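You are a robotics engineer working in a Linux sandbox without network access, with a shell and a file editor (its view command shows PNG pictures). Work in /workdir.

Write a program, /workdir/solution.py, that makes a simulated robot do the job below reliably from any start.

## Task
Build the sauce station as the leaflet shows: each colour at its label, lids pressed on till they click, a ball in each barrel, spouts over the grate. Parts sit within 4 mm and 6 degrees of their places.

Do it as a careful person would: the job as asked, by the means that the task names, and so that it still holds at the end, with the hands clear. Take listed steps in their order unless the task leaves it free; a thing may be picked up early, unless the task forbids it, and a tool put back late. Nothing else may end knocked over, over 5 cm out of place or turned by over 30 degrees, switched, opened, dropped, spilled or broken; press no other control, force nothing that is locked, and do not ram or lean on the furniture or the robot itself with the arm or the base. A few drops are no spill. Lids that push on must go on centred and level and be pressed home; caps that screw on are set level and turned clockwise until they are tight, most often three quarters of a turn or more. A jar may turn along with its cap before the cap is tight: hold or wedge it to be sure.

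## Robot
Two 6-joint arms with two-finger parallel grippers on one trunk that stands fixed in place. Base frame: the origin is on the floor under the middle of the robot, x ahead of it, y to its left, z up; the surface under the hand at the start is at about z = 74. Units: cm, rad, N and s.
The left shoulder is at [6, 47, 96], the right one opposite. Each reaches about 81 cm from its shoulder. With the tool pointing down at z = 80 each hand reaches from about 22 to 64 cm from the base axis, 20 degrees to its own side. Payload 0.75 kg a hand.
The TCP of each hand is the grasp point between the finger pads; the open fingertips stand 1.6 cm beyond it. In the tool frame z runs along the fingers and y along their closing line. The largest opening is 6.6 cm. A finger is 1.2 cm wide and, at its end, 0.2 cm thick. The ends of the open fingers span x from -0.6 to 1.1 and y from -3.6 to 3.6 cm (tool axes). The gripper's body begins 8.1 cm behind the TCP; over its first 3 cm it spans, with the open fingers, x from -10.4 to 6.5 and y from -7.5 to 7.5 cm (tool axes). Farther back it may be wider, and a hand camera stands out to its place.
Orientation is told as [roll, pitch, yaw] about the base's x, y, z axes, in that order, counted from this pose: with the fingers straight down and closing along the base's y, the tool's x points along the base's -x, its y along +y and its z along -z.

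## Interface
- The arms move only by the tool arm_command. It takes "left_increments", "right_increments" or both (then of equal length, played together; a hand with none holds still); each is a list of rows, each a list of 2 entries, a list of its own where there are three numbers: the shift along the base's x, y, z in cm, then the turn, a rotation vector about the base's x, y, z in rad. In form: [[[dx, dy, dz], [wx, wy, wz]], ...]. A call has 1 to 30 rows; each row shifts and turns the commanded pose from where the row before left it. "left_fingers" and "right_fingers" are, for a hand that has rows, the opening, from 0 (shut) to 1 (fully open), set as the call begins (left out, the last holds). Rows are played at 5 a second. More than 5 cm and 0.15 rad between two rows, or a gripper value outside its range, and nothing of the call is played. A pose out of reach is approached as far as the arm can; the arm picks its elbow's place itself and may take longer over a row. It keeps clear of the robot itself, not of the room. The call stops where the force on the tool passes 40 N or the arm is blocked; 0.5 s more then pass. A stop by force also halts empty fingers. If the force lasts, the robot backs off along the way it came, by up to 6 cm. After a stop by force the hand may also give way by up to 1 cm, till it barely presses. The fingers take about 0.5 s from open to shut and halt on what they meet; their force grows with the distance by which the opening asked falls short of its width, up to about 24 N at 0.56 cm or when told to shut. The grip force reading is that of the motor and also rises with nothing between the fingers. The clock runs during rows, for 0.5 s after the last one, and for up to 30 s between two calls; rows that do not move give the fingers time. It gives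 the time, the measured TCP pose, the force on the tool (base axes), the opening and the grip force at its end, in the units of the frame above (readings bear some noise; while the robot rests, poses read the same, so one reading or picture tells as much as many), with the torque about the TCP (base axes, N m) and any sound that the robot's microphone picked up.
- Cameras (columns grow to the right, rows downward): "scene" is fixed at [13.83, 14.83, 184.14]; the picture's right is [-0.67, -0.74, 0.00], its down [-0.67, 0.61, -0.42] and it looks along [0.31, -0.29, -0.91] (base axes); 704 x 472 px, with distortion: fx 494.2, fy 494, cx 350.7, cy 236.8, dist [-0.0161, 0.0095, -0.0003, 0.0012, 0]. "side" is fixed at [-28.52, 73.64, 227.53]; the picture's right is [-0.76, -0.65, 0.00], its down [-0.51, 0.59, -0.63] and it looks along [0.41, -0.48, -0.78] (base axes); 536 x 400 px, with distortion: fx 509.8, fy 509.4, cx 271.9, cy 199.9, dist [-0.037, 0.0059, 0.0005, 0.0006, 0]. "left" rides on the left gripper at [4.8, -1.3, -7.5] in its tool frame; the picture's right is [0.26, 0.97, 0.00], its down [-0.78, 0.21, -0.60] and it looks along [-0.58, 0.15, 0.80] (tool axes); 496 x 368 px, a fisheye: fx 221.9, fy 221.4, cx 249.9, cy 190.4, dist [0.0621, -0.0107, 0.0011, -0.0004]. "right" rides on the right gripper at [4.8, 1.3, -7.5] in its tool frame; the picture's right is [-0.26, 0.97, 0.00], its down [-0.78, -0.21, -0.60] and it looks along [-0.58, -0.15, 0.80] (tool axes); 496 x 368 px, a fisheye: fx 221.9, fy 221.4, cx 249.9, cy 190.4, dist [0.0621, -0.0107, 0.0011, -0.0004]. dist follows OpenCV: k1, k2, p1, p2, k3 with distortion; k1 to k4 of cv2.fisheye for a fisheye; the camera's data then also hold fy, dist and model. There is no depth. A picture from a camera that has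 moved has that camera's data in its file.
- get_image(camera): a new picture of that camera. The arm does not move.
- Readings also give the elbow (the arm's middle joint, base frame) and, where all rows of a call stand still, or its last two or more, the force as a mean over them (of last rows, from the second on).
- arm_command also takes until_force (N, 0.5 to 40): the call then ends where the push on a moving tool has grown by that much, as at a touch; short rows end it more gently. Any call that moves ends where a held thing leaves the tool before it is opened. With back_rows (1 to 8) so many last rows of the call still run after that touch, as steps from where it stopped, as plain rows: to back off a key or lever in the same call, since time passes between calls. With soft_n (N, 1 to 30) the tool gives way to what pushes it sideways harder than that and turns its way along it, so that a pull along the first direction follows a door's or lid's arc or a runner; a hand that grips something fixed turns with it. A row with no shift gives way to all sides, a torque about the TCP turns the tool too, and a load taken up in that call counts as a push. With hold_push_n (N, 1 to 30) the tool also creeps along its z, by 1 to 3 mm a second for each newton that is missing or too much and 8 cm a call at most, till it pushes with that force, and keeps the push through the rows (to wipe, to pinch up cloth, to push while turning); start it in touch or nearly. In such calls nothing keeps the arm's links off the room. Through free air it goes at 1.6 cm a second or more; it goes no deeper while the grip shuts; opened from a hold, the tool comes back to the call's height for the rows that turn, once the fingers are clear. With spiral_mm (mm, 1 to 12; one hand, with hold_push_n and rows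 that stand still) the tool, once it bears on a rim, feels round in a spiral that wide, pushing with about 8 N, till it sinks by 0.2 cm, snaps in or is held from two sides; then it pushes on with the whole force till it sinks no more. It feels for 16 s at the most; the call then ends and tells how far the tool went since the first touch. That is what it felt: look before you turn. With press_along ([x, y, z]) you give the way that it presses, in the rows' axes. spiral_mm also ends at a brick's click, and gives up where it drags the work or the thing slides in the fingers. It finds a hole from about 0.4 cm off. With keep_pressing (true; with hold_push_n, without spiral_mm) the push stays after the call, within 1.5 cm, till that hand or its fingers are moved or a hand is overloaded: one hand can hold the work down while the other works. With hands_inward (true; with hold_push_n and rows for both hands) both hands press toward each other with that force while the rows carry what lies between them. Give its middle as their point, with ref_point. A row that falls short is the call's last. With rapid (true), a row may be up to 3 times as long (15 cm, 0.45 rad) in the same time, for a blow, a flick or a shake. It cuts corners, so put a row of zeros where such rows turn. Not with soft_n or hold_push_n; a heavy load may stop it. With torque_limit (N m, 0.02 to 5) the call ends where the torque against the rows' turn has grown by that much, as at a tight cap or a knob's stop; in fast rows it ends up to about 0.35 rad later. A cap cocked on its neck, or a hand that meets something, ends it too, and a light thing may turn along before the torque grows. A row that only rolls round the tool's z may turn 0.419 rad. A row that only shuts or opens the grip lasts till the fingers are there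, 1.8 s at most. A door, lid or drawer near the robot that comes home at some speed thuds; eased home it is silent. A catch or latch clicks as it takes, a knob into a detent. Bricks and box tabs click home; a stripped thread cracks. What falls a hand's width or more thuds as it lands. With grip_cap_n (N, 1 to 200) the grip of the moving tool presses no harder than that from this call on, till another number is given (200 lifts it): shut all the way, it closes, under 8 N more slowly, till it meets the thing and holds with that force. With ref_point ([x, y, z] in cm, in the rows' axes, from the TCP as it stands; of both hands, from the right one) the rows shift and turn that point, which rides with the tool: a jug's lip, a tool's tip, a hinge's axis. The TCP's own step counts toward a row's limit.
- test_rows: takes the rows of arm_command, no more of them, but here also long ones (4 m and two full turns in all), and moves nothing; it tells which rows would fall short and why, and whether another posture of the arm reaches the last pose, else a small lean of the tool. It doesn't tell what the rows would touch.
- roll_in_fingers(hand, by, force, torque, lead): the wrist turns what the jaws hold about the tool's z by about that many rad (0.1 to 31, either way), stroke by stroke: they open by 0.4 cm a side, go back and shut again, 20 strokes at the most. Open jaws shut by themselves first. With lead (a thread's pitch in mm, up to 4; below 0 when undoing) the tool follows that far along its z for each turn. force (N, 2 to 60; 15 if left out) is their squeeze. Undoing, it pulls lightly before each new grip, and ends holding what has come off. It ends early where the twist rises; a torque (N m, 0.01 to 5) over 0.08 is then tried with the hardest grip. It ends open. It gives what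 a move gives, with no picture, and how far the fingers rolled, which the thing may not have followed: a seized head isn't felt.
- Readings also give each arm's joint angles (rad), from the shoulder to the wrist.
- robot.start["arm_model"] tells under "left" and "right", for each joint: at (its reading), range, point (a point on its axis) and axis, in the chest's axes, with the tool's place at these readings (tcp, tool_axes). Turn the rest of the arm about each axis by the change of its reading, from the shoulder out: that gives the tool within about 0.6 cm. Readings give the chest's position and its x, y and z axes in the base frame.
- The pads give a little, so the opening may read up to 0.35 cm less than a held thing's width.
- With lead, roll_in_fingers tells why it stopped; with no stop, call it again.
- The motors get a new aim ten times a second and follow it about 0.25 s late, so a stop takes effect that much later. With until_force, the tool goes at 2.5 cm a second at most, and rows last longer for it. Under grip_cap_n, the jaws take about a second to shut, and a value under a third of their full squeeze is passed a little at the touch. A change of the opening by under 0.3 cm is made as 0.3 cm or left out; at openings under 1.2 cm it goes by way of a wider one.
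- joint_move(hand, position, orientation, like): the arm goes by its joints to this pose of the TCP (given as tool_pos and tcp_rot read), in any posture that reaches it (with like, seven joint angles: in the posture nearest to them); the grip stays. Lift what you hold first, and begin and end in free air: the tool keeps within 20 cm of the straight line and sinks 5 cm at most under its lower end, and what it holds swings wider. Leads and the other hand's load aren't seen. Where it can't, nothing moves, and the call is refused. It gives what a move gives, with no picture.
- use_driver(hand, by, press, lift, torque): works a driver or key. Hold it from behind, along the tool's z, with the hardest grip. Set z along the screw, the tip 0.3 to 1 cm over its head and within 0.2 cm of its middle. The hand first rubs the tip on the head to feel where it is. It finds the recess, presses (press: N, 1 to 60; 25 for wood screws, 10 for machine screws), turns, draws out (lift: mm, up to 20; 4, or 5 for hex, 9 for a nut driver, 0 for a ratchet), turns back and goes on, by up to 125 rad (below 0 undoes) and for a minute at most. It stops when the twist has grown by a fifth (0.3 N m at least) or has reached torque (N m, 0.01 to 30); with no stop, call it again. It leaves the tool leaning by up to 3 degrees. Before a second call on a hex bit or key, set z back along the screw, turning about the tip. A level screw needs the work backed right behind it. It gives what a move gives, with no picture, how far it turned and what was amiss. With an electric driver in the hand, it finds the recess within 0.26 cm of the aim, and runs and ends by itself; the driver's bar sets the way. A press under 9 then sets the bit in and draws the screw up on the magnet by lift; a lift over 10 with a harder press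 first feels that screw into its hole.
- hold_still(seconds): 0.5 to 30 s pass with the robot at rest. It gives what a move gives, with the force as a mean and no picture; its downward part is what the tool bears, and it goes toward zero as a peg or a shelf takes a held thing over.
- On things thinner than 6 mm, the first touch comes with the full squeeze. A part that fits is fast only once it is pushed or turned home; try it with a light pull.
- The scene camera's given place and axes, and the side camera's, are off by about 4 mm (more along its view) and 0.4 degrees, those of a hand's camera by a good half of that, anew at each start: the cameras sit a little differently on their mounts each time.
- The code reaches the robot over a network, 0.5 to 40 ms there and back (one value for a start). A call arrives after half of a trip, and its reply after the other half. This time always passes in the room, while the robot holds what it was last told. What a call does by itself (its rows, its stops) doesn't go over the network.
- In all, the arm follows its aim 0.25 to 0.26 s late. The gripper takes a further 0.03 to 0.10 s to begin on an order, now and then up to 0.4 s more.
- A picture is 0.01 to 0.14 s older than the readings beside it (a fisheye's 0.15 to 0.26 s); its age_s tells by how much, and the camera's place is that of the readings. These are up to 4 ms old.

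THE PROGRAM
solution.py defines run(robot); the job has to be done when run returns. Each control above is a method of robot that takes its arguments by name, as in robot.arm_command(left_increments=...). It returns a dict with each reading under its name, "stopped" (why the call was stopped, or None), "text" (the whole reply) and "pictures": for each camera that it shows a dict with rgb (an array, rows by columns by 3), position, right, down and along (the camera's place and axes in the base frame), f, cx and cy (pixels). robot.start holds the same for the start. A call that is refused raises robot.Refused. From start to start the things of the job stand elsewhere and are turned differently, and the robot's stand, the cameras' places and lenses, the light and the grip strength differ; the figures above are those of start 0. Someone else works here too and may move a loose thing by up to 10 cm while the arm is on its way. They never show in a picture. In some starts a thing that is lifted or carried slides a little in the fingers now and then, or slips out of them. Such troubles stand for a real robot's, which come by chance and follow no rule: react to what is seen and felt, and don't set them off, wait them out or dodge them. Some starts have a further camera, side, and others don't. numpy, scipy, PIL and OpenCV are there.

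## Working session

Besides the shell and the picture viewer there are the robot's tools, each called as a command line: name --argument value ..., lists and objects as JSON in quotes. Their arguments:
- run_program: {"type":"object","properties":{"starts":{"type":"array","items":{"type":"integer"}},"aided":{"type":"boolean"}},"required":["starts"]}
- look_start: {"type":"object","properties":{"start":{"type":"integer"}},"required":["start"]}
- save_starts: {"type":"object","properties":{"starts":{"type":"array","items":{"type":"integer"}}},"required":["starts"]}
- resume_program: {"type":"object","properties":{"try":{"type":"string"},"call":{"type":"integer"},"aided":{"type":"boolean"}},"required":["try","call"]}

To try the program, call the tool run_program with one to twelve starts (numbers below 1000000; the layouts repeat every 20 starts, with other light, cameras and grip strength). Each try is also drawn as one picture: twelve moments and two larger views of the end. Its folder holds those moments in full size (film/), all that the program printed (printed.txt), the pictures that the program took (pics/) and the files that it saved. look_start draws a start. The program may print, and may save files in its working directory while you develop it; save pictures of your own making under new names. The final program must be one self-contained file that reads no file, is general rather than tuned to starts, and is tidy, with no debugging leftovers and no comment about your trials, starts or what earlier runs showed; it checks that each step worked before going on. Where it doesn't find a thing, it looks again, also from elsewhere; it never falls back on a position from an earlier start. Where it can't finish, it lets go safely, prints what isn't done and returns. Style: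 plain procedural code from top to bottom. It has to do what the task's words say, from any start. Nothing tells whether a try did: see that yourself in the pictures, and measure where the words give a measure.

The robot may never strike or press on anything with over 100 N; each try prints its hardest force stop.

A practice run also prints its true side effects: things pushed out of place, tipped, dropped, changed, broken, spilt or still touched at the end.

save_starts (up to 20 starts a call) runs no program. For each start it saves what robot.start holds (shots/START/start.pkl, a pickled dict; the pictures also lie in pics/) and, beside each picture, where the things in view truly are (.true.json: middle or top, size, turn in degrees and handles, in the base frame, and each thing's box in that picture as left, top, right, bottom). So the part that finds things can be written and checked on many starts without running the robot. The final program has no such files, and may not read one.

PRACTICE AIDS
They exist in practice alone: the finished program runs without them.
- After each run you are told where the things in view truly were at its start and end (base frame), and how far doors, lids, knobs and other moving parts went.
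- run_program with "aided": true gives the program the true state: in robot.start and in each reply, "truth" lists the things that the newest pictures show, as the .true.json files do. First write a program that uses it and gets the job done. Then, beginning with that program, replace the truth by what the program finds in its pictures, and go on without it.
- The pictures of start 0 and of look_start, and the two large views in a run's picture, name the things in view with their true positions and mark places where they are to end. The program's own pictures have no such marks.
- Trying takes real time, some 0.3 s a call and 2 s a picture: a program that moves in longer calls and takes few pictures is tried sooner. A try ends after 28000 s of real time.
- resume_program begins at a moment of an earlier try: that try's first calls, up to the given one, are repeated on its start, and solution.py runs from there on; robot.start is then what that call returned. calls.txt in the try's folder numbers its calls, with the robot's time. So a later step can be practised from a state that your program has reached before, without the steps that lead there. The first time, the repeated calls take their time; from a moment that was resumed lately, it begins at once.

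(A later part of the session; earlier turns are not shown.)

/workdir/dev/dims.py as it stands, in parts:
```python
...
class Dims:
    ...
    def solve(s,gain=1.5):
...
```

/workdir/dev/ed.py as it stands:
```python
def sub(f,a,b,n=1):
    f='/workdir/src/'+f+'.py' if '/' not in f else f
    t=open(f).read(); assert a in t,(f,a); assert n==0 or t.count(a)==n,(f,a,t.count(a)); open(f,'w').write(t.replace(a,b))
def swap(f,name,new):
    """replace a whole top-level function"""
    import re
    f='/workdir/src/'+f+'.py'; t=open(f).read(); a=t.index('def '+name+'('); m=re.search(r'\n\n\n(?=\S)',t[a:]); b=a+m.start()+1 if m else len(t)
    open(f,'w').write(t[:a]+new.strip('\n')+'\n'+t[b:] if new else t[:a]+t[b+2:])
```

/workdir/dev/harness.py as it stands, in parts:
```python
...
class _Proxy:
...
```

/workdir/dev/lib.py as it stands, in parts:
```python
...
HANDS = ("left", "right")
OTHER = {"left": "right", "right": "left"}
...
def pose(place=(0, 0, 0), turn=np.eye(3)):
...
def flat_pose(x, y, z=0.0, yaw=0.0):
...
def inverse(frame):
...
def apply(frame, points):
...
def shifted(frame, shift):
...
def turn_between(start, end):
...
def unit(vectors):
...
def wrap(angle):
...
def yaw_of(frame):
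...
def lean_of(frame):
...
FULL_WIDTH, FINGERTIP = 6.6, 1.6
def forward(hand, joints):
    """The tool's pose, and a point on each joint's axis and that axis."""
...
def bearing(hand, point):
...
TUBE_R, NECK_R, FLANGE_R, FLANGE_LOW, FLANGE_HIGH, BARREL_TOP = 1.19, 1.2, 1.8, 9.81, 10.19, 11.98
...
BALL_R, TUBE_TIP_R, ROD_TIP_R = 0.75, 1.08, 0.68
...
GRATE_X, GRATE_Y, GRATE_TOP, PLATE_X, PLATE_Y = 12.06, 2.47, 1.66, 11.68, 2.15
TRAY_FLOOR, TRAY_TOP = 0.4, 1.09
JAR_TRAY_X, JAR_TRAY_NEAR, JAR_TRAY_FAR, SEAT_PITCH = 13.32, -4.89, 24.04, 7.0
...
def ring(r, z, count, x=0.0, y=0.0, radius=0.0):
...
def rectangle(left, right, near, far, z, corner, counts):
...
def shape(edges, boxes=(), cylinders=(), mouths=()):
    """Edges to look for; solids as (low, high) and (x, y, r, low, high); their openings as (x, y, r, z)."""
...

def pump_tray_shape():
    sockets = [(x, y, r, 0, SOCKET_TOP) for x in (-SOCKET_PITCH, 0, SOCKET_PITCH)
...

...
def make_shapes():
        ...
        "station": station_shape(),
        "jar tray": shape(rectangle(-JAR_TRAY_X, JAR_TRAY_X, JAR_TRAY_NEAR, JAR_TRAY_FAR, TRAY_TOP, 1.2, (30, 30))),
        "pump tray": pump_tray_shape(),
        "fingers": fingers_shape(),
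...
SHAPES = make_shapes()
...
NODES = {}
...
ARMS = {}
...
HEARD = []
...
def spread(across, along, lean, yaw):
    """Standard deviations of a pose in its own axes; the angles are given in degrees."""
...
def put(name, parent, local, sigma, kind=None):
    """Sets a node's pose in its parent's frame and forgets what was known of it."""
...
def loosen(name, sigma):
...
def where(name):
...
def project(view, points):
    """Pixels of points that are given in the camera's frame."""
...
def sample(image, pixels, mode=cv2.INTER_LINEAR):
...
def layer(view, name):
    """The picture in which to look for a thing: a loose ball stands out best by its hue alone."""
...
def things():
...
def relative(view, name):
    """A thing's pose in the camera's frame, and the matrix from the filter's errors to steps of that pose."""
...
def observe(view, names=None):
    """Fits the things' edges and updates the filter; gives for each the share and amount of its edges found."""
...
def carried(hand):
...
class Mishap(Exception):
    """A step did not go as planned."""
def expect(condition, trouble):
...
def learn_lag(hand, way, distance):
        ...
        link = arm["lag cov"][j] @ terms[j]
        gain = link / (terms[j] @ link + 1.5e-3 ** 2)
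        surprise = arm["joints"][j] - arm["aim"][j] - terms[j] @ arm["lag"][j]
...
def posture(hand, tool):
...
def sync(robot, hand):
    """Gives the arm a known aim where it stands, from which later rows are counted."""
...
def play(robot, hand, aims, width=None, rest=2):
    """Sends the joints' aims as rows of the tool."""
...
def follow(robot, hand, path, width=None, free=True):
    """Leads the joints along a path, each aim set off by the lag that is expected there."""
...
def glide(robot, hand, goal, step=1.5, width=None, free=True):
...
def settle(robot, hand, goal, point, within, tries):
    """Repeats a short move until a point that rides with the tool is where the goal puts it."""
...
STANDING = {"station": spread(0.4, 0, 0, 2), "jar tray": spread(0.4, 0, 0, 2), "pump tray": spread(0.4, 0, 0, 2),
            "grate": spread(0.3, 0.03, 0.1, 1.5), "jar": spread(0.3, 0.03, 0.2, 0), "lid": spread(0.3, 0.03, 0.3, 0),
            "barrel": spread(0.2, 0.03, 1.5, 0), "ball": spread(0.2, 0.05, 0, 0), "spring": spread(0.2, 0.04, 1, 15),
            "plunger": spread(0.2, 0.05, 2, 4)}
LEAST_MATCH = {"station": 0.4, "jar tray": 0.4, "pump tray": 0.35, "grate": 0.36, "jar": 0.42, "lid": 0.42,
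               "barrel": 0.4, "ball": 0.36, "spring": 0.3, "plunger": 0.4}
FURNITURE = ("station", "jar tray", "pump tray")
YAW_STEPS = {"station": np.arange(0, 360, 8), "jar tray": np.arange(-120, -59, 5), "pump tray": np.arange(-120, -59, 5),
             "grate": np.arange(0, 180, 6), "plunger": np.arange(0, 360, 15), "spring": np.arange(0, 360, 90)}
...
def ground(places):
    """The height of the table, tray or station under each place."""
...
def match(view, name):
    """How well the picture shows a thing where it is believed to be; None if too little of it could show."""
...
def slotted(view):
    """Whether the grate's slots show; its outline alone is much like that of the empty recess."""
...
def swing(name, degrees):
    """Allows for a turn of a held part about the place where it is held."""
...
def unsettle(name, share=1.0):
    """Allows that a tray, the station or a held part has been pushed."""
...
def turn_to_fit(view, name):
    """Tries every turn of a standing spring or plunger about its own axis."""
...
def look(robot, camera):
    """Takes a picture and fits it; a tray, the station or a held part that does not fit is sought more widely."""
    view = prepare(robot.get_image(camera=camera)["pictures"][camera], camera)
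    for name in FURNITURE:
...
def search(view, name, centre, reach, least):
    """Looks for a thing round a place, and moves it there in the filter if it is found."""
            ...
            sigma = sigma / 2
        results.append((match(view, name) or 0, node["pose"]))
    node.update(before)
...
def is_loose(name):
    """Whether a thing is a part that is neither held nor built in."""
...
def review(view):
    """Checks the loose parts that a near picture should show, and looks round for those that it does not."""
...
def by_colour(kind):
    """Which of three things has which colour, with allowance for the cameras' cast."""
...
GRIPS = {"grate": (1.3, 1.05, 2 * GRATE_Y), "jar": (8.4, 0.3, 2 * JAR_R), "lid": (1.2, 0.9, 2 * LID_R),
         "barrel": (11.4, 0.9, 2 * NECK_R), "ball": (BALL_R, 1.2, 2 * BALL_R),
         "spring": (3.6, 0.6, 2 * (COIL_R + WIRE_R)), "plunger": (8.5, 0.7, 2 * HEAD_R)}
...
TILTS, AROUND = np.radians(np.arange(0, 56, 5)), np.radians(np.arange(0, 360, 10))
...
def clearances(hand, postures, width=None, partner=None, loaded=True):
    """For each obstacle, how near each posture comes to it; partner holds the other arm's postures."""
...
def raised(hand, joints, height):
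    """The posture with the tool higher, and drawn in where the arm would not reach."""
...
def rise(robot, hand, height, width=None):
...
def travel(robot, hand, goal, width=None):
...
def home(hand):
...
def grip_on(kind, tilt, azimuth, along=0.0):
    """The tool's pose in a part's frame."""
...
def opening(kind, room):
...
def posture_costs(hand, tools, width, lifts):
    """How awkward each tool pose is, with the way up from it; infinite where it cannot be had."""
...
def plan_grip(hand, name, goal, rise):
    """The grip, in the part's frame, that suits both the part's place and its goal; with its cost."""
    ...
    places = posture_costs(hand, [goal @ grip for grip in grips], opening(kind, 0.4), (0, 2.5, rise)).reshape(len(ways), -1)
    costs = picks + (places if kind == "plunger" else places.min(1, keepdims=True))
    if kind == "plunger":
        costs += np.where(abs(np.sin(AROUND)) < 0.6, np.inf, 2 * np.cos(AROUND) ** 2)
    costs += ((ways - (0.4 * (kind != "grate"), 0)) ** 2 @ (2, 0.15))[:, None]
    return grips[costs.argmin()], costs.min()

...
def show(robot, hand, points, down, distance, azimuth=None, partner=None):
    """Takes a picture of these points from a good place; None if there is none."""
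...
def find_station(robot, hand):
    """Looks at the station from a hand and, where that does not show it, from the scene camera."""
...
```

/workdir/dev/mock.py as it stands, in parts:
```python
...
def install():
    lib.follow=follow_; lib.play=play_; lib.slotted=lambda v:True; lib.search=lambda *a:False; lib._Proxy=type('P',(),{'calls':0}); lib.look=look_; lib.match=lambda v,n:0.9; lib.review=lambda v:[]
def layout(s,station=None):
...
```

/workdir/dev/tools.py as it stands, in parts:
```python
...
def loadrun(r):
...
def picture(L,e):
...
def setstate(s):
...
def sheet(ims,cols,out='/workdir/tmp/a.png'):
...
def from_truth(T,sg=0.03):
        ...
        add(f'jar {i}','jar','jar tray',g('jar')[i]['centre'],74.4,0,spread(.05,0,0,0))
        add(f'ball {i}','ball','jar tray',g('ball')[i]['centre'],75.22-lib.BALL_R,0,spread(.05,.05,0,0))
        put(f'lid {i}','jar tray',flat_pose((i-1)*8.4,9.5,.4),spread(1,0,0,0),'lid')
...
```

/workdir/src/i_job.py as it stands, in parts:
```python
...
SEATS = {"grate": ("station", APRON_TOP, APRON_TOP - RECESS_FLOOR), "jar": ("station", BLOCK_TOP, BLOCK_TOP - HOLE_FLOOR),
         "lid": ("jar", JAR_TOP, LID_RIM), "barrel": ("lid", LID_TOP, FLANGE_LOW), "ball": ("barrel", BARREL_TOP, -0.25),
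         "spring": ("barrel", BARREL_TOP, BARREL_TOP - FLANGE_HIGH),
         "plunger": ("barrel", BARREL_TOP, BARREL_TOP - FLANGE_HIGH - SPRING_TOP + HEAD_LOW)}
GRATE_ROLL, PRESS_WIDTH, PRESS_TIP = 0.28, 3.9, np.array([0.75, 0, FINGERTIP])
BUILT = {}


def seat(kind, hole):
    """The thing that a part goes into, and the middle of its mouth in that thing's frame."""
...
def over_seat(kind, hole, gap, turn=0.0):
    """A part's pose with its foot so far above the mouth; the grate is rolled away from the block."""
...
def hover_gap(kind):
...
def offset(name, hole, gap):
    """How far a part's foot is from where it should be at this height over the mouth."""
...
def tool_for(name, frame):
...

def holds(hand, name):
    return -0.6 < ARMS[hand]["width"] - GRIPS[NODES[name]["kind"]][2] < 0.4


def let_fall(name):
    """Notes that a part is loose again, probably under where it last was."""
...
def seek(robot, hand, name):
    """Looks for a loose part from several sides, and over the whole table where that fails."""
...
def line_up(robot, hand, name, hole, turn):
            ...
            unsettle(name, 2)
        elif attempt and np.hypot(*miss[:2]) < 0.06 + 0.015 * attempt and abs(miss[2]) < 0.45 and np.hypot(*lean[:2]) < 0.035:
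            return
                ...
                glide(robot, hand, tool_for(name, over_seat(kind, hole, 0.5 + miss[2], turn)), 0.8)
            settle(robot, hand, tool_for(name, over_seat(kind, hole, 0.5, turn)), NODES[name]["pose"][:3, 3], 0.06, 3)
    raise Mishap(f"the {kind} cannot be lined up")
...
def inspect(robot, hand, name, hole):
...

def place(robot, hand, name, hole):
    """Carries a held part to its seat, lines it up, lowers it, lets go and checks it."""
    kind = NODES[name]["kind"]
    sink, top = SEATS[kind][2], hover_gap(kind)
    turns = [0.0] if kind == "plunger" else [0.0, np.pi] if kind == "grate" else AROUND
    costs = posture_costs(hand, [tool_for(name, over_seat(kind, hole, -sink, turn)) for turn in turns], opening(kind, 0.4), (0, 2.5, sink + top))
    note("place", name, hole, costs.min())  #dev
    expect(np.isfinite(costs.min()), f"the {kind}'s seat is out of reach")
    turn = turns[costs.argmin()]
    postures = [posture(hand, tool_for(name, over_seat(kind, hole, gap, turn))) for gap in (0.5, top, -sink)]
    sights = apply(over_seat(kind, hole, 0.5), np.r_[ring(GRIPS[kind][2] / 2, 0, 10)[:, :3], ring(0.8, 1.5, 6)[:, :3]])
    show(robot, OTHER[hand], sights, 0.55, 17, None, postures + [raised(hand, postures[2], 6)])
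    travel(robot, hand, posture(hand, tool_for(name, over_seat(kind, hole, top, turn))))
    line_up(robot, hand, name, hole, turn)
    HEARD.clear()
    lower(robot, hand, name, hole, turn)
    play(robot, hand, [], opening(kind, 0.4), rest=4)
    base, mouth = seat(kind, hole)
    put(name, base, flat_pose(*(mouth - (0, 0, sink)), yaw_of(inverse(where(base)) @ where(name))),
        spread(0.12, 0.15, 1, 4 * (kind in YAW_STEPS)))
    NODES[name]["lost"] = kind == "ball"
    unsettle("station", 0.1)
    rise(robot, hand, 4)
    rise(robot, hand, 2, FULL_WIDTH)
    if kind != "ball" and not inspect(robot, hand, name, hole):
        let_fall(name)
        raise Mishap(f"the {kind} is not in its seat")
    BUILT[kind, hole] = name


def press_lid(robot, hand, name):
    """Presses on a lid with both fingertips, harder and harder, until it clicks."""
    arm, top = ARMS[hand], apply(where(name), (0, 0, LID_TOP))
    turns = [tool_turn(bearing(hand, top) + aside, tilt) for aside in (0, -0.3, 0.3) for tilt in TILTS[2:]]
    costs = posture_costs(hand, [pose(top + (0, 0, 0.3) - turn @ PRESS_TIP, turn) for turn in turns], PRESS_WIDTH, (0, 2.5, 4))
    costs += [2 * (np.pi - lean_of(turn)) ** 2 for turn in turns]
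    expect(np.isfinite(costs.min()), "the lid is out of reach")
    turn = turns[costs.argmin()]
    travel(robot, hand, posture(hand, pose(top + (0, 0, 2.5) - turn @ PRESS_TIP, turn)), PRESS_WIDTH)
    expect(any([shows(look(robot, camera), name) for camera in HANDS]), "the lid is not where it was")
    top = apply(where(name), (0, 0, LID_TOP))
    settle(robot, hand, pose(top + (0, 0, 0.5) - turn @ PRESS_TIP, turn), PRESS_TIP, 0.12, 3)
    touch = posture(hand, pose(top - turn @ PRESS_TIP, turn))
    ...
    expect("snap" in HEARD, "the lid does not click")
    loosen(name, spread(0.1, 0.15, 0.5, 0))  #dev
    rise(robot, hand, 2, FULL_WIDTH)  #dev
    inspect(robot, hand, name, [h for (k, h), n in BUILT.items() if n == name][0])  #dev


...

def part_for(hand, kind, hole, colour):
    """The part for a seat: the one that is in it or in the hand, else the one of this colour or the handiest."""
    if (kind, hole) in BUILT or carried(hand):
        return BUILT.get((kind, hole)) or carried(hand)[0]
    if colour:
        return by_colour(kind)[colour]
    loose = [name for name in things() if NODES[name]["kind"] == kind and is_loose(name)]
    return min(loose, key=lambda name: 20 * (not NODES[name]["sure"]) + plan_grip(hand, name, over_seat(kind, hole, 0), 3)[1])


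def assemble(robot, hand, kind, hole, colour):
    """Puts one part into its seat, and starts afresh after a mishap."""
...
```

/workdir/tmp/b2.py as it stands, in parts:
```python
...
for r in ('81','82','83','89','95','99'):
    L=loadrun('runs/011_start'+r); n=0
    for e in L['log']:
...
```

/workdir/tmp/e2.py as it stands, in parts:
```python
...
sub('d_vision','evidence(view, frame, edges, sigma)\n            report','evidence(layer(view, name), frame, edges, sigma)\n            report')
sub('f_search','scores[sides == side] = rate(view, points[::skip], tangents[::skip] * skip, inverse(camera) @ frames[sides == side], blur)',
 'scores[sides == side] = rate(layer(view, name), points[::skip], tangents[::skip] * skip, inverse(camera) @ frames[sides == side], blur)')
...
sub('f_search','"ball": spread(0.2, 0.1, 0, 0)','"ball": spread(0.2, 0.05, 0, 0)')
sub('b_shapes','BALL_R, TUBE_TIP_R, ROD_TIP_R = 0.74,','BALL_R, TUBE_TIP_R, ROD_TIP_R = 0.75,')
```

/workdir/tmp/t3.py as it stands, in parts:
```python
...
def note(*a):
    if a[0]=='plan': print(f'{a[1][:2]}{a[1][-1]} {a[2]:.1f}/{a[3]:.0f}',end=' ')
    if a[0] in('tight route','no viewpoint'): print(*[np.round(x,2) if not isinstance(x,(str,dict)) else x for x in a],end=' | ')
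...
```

```bash
cd /workdir && cat > tmp/b3.py <<'E'
import sys; sys.path.insert(0,'dev')
from tools import *
import lib
ims=[]
def stats(v,n):
    f=relative(v,n)[0]; c=apply(f,(0,0,BALL_R)); p=project(v,c); r=v['f']*BALL_R/np.linalg.norm(c); a=np.linspace(0,2*np.pi,16,endpoint=False); d=np.c_[np.cos(a),np.sin(a)]
    I=layer(v,n)['image']; inn=sample(I,(p+.55*r*d)[None])[0]; out=sample(I,(p+1.5*r*d)[None])[0]
    lum=np.log(v['rgb'].astype(np.float32).mean(2)+8); li=sample(lum,(p+.55*r*d)[None])[0].mean()-np.median(sample(lum,(p+1.7*r*d)[None])[0])
    con=np.linalg.norm(out-inn.mean(0),axis=1)
    return f"{match(v,n):.2f} in{inn.mean(0).round()} sd{np.linalg.norm(inn.std(0)):.0f} con{np.percentile(con,[20,50]).round()} lum{li:.2f}",p,r
for r,calls in (('81',(344,392,394,503)),('82',(76,375,622,689)),('83',(552,524)),('89',(544,639,668,662,664)),('99',(559,570))):
    L=loadrun('runs/011_start'+r)
    for c in calls:
        e=[e for e in L['log'] if e['name']=='get_image' and e['call']>=c][0]; setstate(e['state']); v=picture(L,e); cam=where(v['camera'])
        T=[np.array(t['centre']) for t in e['reply']['truth'] if 'ball' in t['name'] and t['centre'][2]<75.5]
        T=[t for t in T if np.linalg.norm(t-cam[:3,3])<42 and unit(t-cam[:3,3])@cam[:3,2]>.65]
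        for i in range(3): NODES[f'ball {i}']['lost']=True
        observe(v)
        for i,t in enumerate(T): put(f'ball {i}','table',flat_pose(t[0],t[1],.47),spread(.5,.05,0,0)); NODES[f'ball {i}']['sure']=True
        observe(v,[f'ball {i}' for i in range(len(T))])
        n='ball 0' if len(T)==3 else 'ball 2'
        if len(T)<3: put('ball 2','table',flat_pose(0,0,.47),spread(.5,.05,0,0)); search(v,'ball 2',T[0],14,0)
        if match(v,n) is None: continue
        s,p,rad=stats(v,n); print(r,c,len(T),s); k=60/rad/3; M=np.array([[k,0,60-k*p[0]],[0,k,60-k*p[1]]])
        ims.append(cv2.warpAffine(v['rgb'][...,::-1],M,(120,120),flags=cv2.INTER_CUBIC)[::-1,::-1].copy())
sheet(ims,9)
E
./py tmp/b3.py
```

```text
81 344 1 0.39 in[ 66.  20. -86.] sd4 con[27. 74.] lum-0.50
81 392 3 0.47 in[ 28.  14. -42.] sd16 con[28. 29.] lum0.11
81 394 3 0.49 in[ 27.  16. -43.] sd18 con[24. 27.] lum0.34
81 503 1 0.31 in[  5.  29. -34.] sd5 con[ 5. 24.] lum-0.48
82 76 1 0.44 in[ -3.  34. -31.] sd2 con[ 2. 36.] lum-0.04
82 375 2 0.62 in[ 155.   87. -243.] sd45 con[133. 213.] lum0.23
82 622 3 0.59 in[ 18.  20. -38.] sd8 con[35. 37.] lum0.13
82 689 2 0.29 in[ 16.  20. -36.] sd6 con[26. 34.] lum0.21
83 552 1 0.38 in[ 42.   9. -50.] sd7 con[35. 54.] lum0.11
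83 524 3 0.60 in[ 20.  11. -32.] sd10 con[31. 33.] lum0.13
89 544 1 0.57 in[ 77.  10. -87.] sd25 con[44. 59.] lum-0.71
89 639 1 0.66 in[ 124.   -2. -122.] sd14 con[19. 49.] lum-0.35
89 668 2 0.37 in[ 53.   8. -62.] sd15 con[16. 20.] lum-0.01
89 662 2 0.24 in[  3.  35. -38.] sd7 con[ 3. 12.] lum-0.36
89 664 2 0.55 in[ 33.  21. -54.] sd8 con[35. 38.] lum0.21
99 559 3 0.65 in[ 25.  10. -35.] sd7 con[36. 37.] lum0.09
99 570 3 0.60 in[ 24.  12. -36.] sd8 con[36. 38.] lum-0.01
```

View /workdir/tmp/a.png

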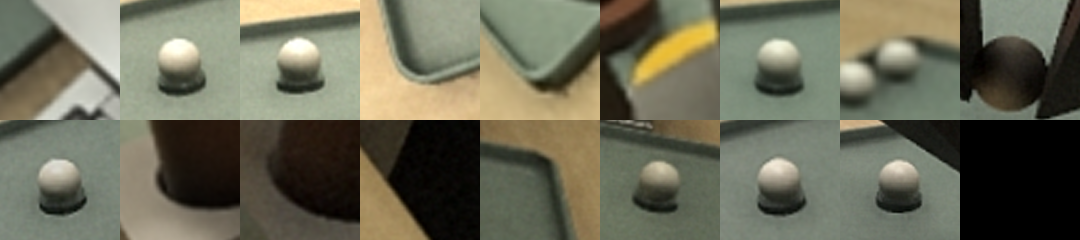

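```bash
cd /workdir && cat > tmp/e3.py <<'E'
import sys; sys.path.insert(0,'dev')
from ed import *
swap('f_search','shows','''def pale_disc(view, name):
    """Whether a loose ball's place shows a pale spot whose hue differs from all round it."""
    middle, hues = apply(relative(view, name)[0], (0, 0, BALL_R)), layer(view, name)["image"]
    rim = ring(view["f"] * BALL_R / np.linalg.norm(middle), 0, 16)[None, :, :2]
    inside, outside = (project(view, middle) + share * rim for share in (0.55, 1.6))
    own = sample(hues, inside)[0].mean(0)
    return (np.percentile(np.linalg.norm(sample(hues, outside)[0] - own, axis=1), 25) > 14 and np.linalg.norm(own) < 110
            and sample(view["image"], inside).mean() > 0.88 * np.median(sample(view["image"], outside).mean(2)))


def genuine(view, name):
    kind = NODES[name]["kind"]
    return slotted(view) if kind == "grate" else pale_disc(view, name) if kind == "ball" else True


def shows(view, name):
    return (match(view, name) or 0) > LEAST_MATCH[NODES[name]["kind"]] and genuine(view, name)
''')
sub('f_search','results.append((match(view, name) or 0, node["pose"]))','results.append(((match(view, name) or 0) * genuine(view, name), node["pose"]))')
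sub('f_search','"ball": 0.36,','"ball": 0.28,')
sub('b_shapes','''        "jar tray": shape(rectangle(-JAR_TRAY_X, JAR_TRAY_X, JAR_TRAY_NEAR, JAR_TRAY_FAR, TRAY_TOP, 1.2, (30, 30))),
''','''        "jar tray": jar_tray_shape(),
''')
sub('b_shapes','def pump_tray_shape():','''def jar_tray_shape():
    rims = [((x - 0.2, JAR_TRAY_NEAR, 0), (x + 0.2, JAR_TRAY_FAR, RIM_TOP)) for x in (0.3 - JAR_TRAY_X, JAR_TRAY_X - 0.3)]
    rims += [((-JAR_TRAY_X, y - 0.2, 0), (JAR_TRAY_X, y + 0.2, RIM_TOP)) for y in (JAR_TRAY_NEAR + 0.3, JAR_TRAY_FAR - 0.3)]
    return shape(rectangle(-JAR_TRAY_X, JAR_TRAY_X, JAR_TRAY_NEAR, JAR_TRAY_FAR, TRAY_TOP, 1.2, (30, 30)), rims)


def pump_tray_shape():''')
sub('b_shapes','TRAY_FLOOR, TRAY_TOP = 0.4, 1.09','TRAY_FLOOR, RIM_TOP, TRAY_TOP = 0.4, 0.95, 1.09')
sub('e_motion','(terms[j] @ link + 1.5e-3 ** 2)','(terms[j] @ link + 4e-3 ** 2)')
swap('e_motion','settle','''def settle(robot, hand, goal, point, across, upright=0.3):
    """Brings a point that rides with the tool to where the goal puts it; the joints with little friction do the last of it."""
    for _ in range(5):
        spot, joints = apply(where(hand), point), ARMS[hand]["joints"]
        miss = apply(goal, point) - spot
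        if np.hypot(*miss[:2]) > 0.45 or abs(miss[2]) > upright or np.linalg.norm(turn_between(where(hand), goal)) > 0.03:
            glide(robot, hand, goal, 0.6)
        elif np.hypot(*miss[:2]) > across:
            _, points, axes = forward(hand, joints)
            moves = np.cross(axes, spot - points)[:, :2] * np.array([[1], [0], [0], [1], [1], [0]])
            follow(robot, hand, [joints + moves @ np.linalg.solve(moves.T @ moves + 4 * np.eye(2), miss[:2])])
        else:
            return
''')
sub('g_plan','"ball": (BALL_R, 1.2, 2 * BALL_R)','"ball": (BALL_R, 1.3, 2 * BALL_R)')
sub('g_plan','''    costs = picks + (places if kind == "plunger" else places.min(1, keepdims=True))
''','''    costs = picks + (places if kind == "plunger" else places.min() if kind == "ball" else places.min(1, keepdims=True))
''')
sub('g_plan','''    costs += ((ways - (0.4 * (kind != "grate"), 0)) ** 2 @ (2, 0.15))[:, None]
''','''    costs += ((ways - (0.4 * (kind not in ("grate", "ball")), 0)) ** 2 @ (12 if kind == "ball" else 2, 0.15))[:, None]
''')
s=open('src/i_job.py').read()
sub('i_job','"ball": ("barrel", BARREL_TOP, -0.25)','"ball": ("barrel", BARREL_TOP, -0.15)')
sub('i_job','BUILT = {}\n','BUILT, TAKEN_FROM = {}, {}\n')
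swap('i_job','holds','''def holds(hand, name):
    """Whether the fingers stand as they do round this part; on a ball's seat ring they stand a little wider."""
    kind = NODES[name]["kind"]
    return -0.6 < ARMS[hand]["width"] - GRIPS[kind][2] < (-0.05 if kind == "ball" else 0.4)
''')
swap('i_job','fetch','''def choose_grip(usual, name, hole):
    """The hand for a part, and that hand's pose in the part's frame."""
    kind = NODES[name]["kind"]
    for hand in (usual, OTHER[usual]):
        hold, cost = plan_grip(hand, name, over_seat(kind, hole, -SEATS[kind][2]), SEATS[kind][2] + hover_gap(kind))
        note("plan", name, hand, cost, np.degrees(np.pi - lean_of(hold)))  #dev
        if np.isfinite(cost):
            return hand, hold
    NODES[name]["sure"] = False
    raise Mishap(f"the {kind} is out of reach")


def reach_for(robot, hand, name, hold):
    """Brings the open fingers over a part and checks it there; gives the tool's pose for the grip."""
    kind, planned = NODES[name]["kind"], where(name)
    above = apply(planned, SHAPES[kind]["edges"][:, :3])[:, 2].max() - apply(planned @ hold, (0, 0, GRIPS[kind][1]))[2] + 2.2
    ready = raised(hand, posture(hand, planned @ hold), above + 3)
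    if clearances(hand, [ready, raised(hand, ready, 6)])[OTHER[hand]].min() < 3:
        travel(robot, OTHER[hand], home(OTHER[hand]))
    travel(robot, hand, ready, FULL_WIDTH)
    sync(robot, hand)
    for last in (False, True):
        view = look(robot, hand)
        review(view)
        if kind == "grate" and not last and search(view, name, where(name)[:3, 3], 4, LEAST_MATCH[kind]):
            observe(view)
        note("before", name, match(view, name))  #dev
        NODES[name]["sure"], frame = shows(view, name), where(name)
        if kind not in ("grate", "plunger"):
            frame = frame @ flat_pose(0, 0, 0, -yaw_of(inverse(planned) @ frame))
        expect(NODES[name]["sure"] and np.linalg.norm((frame - planned)[:3, 3]) < 2 and np.linalg.norm(turn_between(planned, frame)) < 0.2,
               f"the {kind} is not where it was")
        if not last:
            glide(robot, hand, shifted(frame @ hold, (0, 0, above)), width=opening(kind, 1.2))
    settle(robot, hand, shifted(frame @ hold, (0, 0, above)), (0, 0, 0), 0.2, 0.6)
    return frame @ hold


def close_on(robot, hand, name, goal):
    """Lowers the fingers round a part and shuts them; higher up again where they meet a ball's seat ring."""
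    kind = NODES[name]["kind"]
    glide(robot, hand, goal, 0.9, opening(kind, 0.8))
    note("down", (where(hand) - goal)[:3, 3])  #dev
    expect(np.linalg.norm((where(hand) - goal)[:3, 3]) < 1.1, f"the fingers do not get round the {kind}")
    for lift in (0, 0.15, 0.3):
        settle(robot, hand, shifted(goal, (0, 0, lift)), (0, 0, 0), 0.12, 0.09 if kind == "ball" else 0.22)
        note("at grip", (inverse(goal) @ where(hand))[:3, 3])  #dev
        expect(np.linalg.norm((where(hand) - goal)[:3, 3]) < 0.55, f"the fingers do not get round the {kind}")
        play(robot, hand, [], 0, rest=6)
        note("grip", kind, ARMS[hand]["width"])  #dev
        if holds(hand, name) or kind != "ball" or ARMS[hand]["width"] < BALL_R:
            break
        play(robot, hand, [], opening(kind, 0.6), rest=4)
    NODES[name]["sure"] = False
    expect(holds(hand, name), f"the fingers missed the {kind}")


def fetch(robot, usual, name, hole, colour):
    """Takes a part from where it is and lifts it clear."""
    kind = NODES[name]["kind"]
    hand, hold = choose_grip(usual, name, hole)
    goal = reach_for(robot, hand, name, hold)
    expect(colour is None or by_colour(kind)[colour] == name, f"the {kind} has another colour")
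    close_on(robot, hand, name, goal)
    TAKEN_FROM[name], held = where(name), inverse(where(hand)) @ where(name)
    put(name, hand, shifted(held, (0, -apply(held, (0, 0, GRIPS[kind][0]))[1], 0)), spread(0.15, 0.12, 0, 0))
    swing(name, 1.5)
    rise(robot, hand, max(6, way_out(name)))
    unsettle("jar tray" if kind in ("jar", "lid", "ball") else "pump tray", 0.2)
    view = look(robot, hand)
    note("lifted", name, match(view, name), ARMS[hand]["width"])  #dev
    expect(holds(hand, name), f"the {kind} slipped out")


def way_out(name):
    """How far a held part has to rise to be clear of any seat that it may be in."""
    kind = NODES[name]["kind"]
    feet = np.array([over_seat(kind, hole, 0)[:3, 3] for hole in range(3) if SEATS[kind][0] == "station" or (SEATS[kind][0], hole) in BUILT])
    near = feet[np.linalg.norm((feet - where(name)[:3, 3])[:, :2], axis=1) < 3]
    return near[0, 2] + hover_gap(kind) - where(name)[2, 3] if len(near) else 0


def let_go(robot, hand, name):
    play(robot, hand, [], opening(NODES[name]["kind"], 0.4), rest=4)
    set_loose(name, where(name))


def put_back(robot, hand, name):
    """Sets a held part down where it was taken from."""
    goal = tool_for(name, TAKEN_FROM[name])
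    travel(robot, hand, raised(hand, posture(hand, goal), 6))
    look(robot, hand)
    settle(robot, hand, shifted(tool_for(name, TAKEN_FROM[name]), (0, 0, 4)), NODES[name]["pose"][:3, 3], 0.08, 0.5)
    glide(robot, hand, tool_for(name, TAKEN_FROM[name]), 0.5, free=False)
    let_go(robot, hand, name)
    rise(robot, hand, 6)
''')
swap('i_job','let_fall','''def set_loose(name, frame):
    put(name, "table", inverse(where("table")) @ frame, STANDING[NODES[name]["kind"]])


def let_fall(name):
    """Notes that a part is loose again, probably under where it last was."""
    frame = where(name)
    set_loose(name, flat_pose(*frame[:2, 3], ground(frame[None, :3, 3])[0], yaw_of(frame)))
''')
sub('i_job','''        elif attempt and np.hypot(*miss[:2]) < 0.06 + 0.015 * attempt and abs(miss[2]) < 0.45 and np.hypot(*lean[:2]) < 0.035:''',
'''        elif attempt and np.hypot(*miss[:2]) < 0.07 + 0.02 * attempt and abs(miss[2]) < 0.45 and np.hypot(*lean[:2]) < 0.04:''')
sub('i_job','NODES[name]["pose"][:3, 3], 0.06, 3)','NODES[name]["pose"][:3, 3], 0.06)')
sub('i_job','PRESS_TIP, 0.12, 3)','PRESS_TIP, 0.12)')
swap('i_job','inspect','''def inspect(robot, name):
    """Whether a part is seen in or at its seat; looks from other sides and more widely before it says no."""
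    top = apply(where(name), [(0, 0, SHAPES[NODES[name]["kind"]]["edges"][:, 2].max())])
    for aside in (None, 0.6, -0.6, 0):
        for eye in HANDS:
            view = look(robot, eye) if aside is None else show(robot, eye, top, 0.8, 20, bearing(eye, top[0]) + aside)
            if view and NODES[name]["kind"] == "plunger" and turn_to_fit(view, name):
                observe(view)
            note("inspect", name, eye, view and match(view, name))  #dev
            NODES[name]["sure"] |= bool(view and shows(view, name))
        if NODES[name]["sure"]:
            return True
        if aside:
            unsettle(name, 1.5)
    return False


def sits_right(name, hole):
    """Whether a part is believed to be in its seat, level and turned the right way."""
    kind, frame = NODES[name]["kind"], where(name)
    miss, yaw = offset(name, hole, -SEATS[kind][2]), wrap(yaw_of(frame) - yaw_of(where("station")))
    note("placed", name, miss, np.degrees(lean_of(frame)), np.degrees(yaw))  #dev
    return (np.hypot(*miss[:2]) < 0.4 and abs(miss[2]) < (0.45 if kind == "lid" else 0.35)
            and lean_of(frame) < (0.035 if kind == "grate" else 0.09) and (kind != "plunger" or abs(yaw) < 0.065))


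def unseat(name):
    """Notes that a part has to be taken up again from where it is."""
    set_loose(name, where(name))
    NODES[name]["sure"] = True


def turn_ball(hand, name, hole):
    """A ball has no axis, so the hand may hold it over its seat at any tilt."""
    grips = [grip_on("ball", tilt, azimuth) for tilt in TILTS for azimuth in AROUND]
    costs = posture_costs(hand, [over_seat("ball", hole, 0.15) @ grip for grip in grips], opening("ball", 0.4), (0, 1.5, 3))
    turn = grips[(costs + 2 * np.repeat(TILTS, len(AROUND)) ** 2).argmin()][:3, :3].T
    put(name, hand, pose(apply(NODES[name]["pose"], (0, 0, BALL_R)) - BALL_R * turn[:, 2], turn), spread(0.05, 0.05, 0, 0))
''')
swap('i_job','place','''def place(robot, hand, name, hole):
    """Carries a held part to its seat, lines it up, lowers it, lets go and checks it."""
    kind = NODES[name]["kind"]
    sink, top = SEATS[kind][2], hover_gap(kind)
    if kind == "ball":
        turn_ball(hand, name, hole)
    turns = [0.0] if kind == "plunger" else [0.0, np.pi] if kind == "grate" else AROUND
    costs = posture_costs(hand, [tool_for(name, over_seat(kind, hole, -sink, turn)) for turn in turns], opening(kind, 0.4), (0, 2.5, sink + top))
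    note("place", name, hole, costs.min())  #dev
    expect(np.isfinite(costs.min()), f"the {kind}'s seat is out of reach")
    turn = turns[costs.argmin()]
    postures = [posture(hand, tool_for(name, over_seat(kind, hole, gap, turn))) for gap in (0.5, top, -sink)]
    sights = apply(over_seat(kind, hole, 0.5), np.r_[ring(GRIPS[kind][2] / 2, 0, 10)[:, :3], ring(0.8, 1.5, 6)[:, :3]])
    show(robot, OTHER[hand], sights, 0.55, 17, None, postures + [raised(hand, postures[2], 6)])
    travel(robot, hand, posture(hand, tool_for(name, over_seat(kind, hole, top, turn))))
    line_up(robot, hand, name, hole, turn)
    HEARD.clear()
    lower(robot, hand, name, hole, turn)
    let_go(robot, hand, name)
    base, mouth = seat(kind, hole)
    put(name, base, flat_pose(*(mouth - (0, 0, sink)), yaw_of(inverse(where(base)) @ where(name))),
        spread(0.12, 0.15, 1, 4 * (kind in YAW_STEPS)))
    unsettle("station", 0.1)
    rise(robot, hand, 4)
    rise(robot, hand, 2, FULL_WIDTH)
    if not (ball_dropped_in(robot, name) if kind == "ball" else inspect(robot, name)):
        let_fall(name)
        raise Mishap(f"the {kind} is not in its seat")
    if kind != "ball" and not sits_right(name, hole):
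        unseat(name)
        raise Mishap(f"the {kind} does not sit right")
    BUILT[kind, hole] = name


def ball_dropped_in(robot, name):
    """Whether a ball was heard to land and is not seen lying anywhere near its barrel."""
    NODES[name]["lost"] = True
    barrel, views = NODES[name]["parent"], [look(robot, eye) for eye in HANDS]
    note("ball in", " ".join(HEARD), [match(view, barrel) for view in views])  #dev
    return "thud" in HEARD and any(shows(view, barrel) for view in views)
''')
sub('i_job','''    loosen(name, spread(0.1, 0.15, 0.5, 0))  #dev
    rise(robot, hand, 2, FULL_WIDTH)  #dev
    inspect(robot, hand, name, [h for (k, h), n in BUILT.items() if n == name][0])  #dev
''','')
swap('i_job','recover','''def recover(robot):
    """Takes the hands clear after a mishap, and notes what they have lost."""
    for hand in HANDS:
        for name in carried(hand):
            if not holds(hand, name):
                let_fall(name)
        if not carried(hand) and ARMS[hand]["width"] < FULL_WIDTH - 0.3:
            play(robot, hand, [], min(ARMS[hand]["width"] + 1.0, FULL_WIDTH), rest=3)
        rise(robot, hand, max([3] + [way_out(name) for name in carried(hand)]))
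    for name in FURNITURE:
        unsettle(name, 0.3)


def in_hand():
    return carried("left") + carried("right")
''')
swap('i_job','part_for','''def part_for(hand, kind, hole, colour):
    """The part for a seat: the one that is in it or in a hand, else the one of this colour or the handiest."""
    if (kind, hole) in BUILT or in_hand():
        return BUILT.get((kind, hole)) or in_hand()[0]
    if colour:
        return by_colour(kind)[colour]
    loose = [name for name in things() if NODES[name]["kind"] == kind and is_loose(name)]
    return min(loose, key=lambda name: 20 * (not NODES[name]["sure"]) - 40 * (way_out(name) > 0 and np.hypot(*offset(name, hole, 0)[:2]) < 3)
               + min(plan_grip(hand, name, over_seat(kind, hole, 0), 3)[1], 30))
''')
swap('i_job','assemble','''def assemble(robot, usual, kind, hole, colour):
    """Puts one part into its seat; after a mishap it goes on from what it then sees, and after three with a new grip."""
    trouble, failures_in_hand = None, 0
    for _ in range(12):
        try:
            if trouble:
                recover(robot)
                failures_in_hand = failures_in_hand + 1 if in_hand() else 0
                if "station" in str(trouble):
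                    find_station(robot, OTHER[usual])
                if failures_in_hand >= 3:
                    put_back(robot, NODES[in_hand()[0]]["parent"], in_hand()[0])
            name = part_for(usual, kind, hole, colour)
            if is_loose(name):
                if not NODES[name]["sure"]:
                    seek(robot, usual, name)
                fetch(robot, usual, name, hole, colour)
            if (kind, hole) not in BUILT:
                place(robot, NODES[name]["parent"], name, hole)
            if kind == "lid":
                press_lid(robot, usual, name)
            return
        except Mishap as mishap:
            note("MISHAP", name, mishap)  #dev
            print("mishap", _Proxy.calls, name, str(mishap)[:90].replace("stopped in ", "").split(";")[0])  #dev
            trouble = mishap
    raise trouble
''')
E
./py tmp/e3.py && python build.py && sed -i 's/lib.slotted=lambda v:True;/lib.genuine=lambda v,n:True; lib.sync=lambda r,h:None; lib.turn_to_fit=lambda v,n:False;/; s/if len(aims): HEARD.append(.snap.)/HEARD.extend(["snap","thud"])/; s/ARMS\[hand\]\[.width.\]=GRIPS\[NODES\[n\]\[.kind.\]\]\[2\]/ARMS[hand]["width"]=GRIPS[NODES[n]["kind"]][2]-.12/' dev/mock.py && sed -i 's/{a\[2\]:.1f}\/{a\[3\]:.0f}/{a[2][0]}{a[3]:.1f}\/{a[4]:.0f}/' tmp/t3.py && ./py tmp/t3.py "(3,(45,-3,-6))" "(1,)"
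```

```text
(3, (45, -3, -6))
gre r11.8/5 tight route right -0.18 [2.42 1.64] {} | mishap 0 grate the grate does not sit right
gre rinf/20 gre linf/20 mishap 0 grate the grate is out of reach
gre rinf/20 gre linf/20 mishap 0 grate the grate is out of reach
gre rinf/20 gre linf/20 mishap 0 grate the grate is out of reach
gre rinf/20 gre linf/20 mishap 0 grate the grate is out of reach
gre rinf/20 gre linf/20 mishap 0 grate the grate is out of reach
gre rinf/20 gre linf/20 mishap 0 grate the grate is out of reach
gre rinf/20 gre linf/20 mishap 0 grate the grate is out of reach
gre rinf/20 gre linf/20 mishap 0 grate the grate is out of reach
gre rinf/20 gre linf/20 mishap 0 grate the grate is out of reach
gre rinf/20 gre linf/20 mishap 0 grate the grate is out of reach
gre rinf/20 gre linf/20 mishap 0 grate the grate is out of reach
Not done: the grate is out of reach
15 {'pics': 22, 'rows': 354}
(1,)
gre r11.6/5 mishap 0 grate the grate does not sit right
gre rinf/20 gre linf/20 mishap 0 grate the grate is out of reach
gre rinf/20 gre linf/20 mishap 0 grate the grate is out of reach
gre rinf/20 gre linf/20 mishap 0 grate the grate is out of reach
gre rinf/20 gre linf/20 mishap 0 grate the grate is out of reach
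gre rinf/20 gre linf/20 mishap 0 grate the grate is out of reach
gre rinf/20 gre linf/20 mishap 0 grate the grate is out of reach
gre rinf/20 gre linf/20 mishap 0 grate the grate is out of reach
gre rinf/20 gre linf/20 mishap 0 grate the grate is out of reach
gre rinf/20 gre linf/20 mishap 0 grate the grate is out of reach
gre rinf/20 gre linf/20 mishap 0 grate the grate is out of reach
gre rinf/20 gre linf/20 mishap 0 grate the grate is out of reach
Not done: the grate is out of reach
16 {'pics': 22, 'rows': 311}
```

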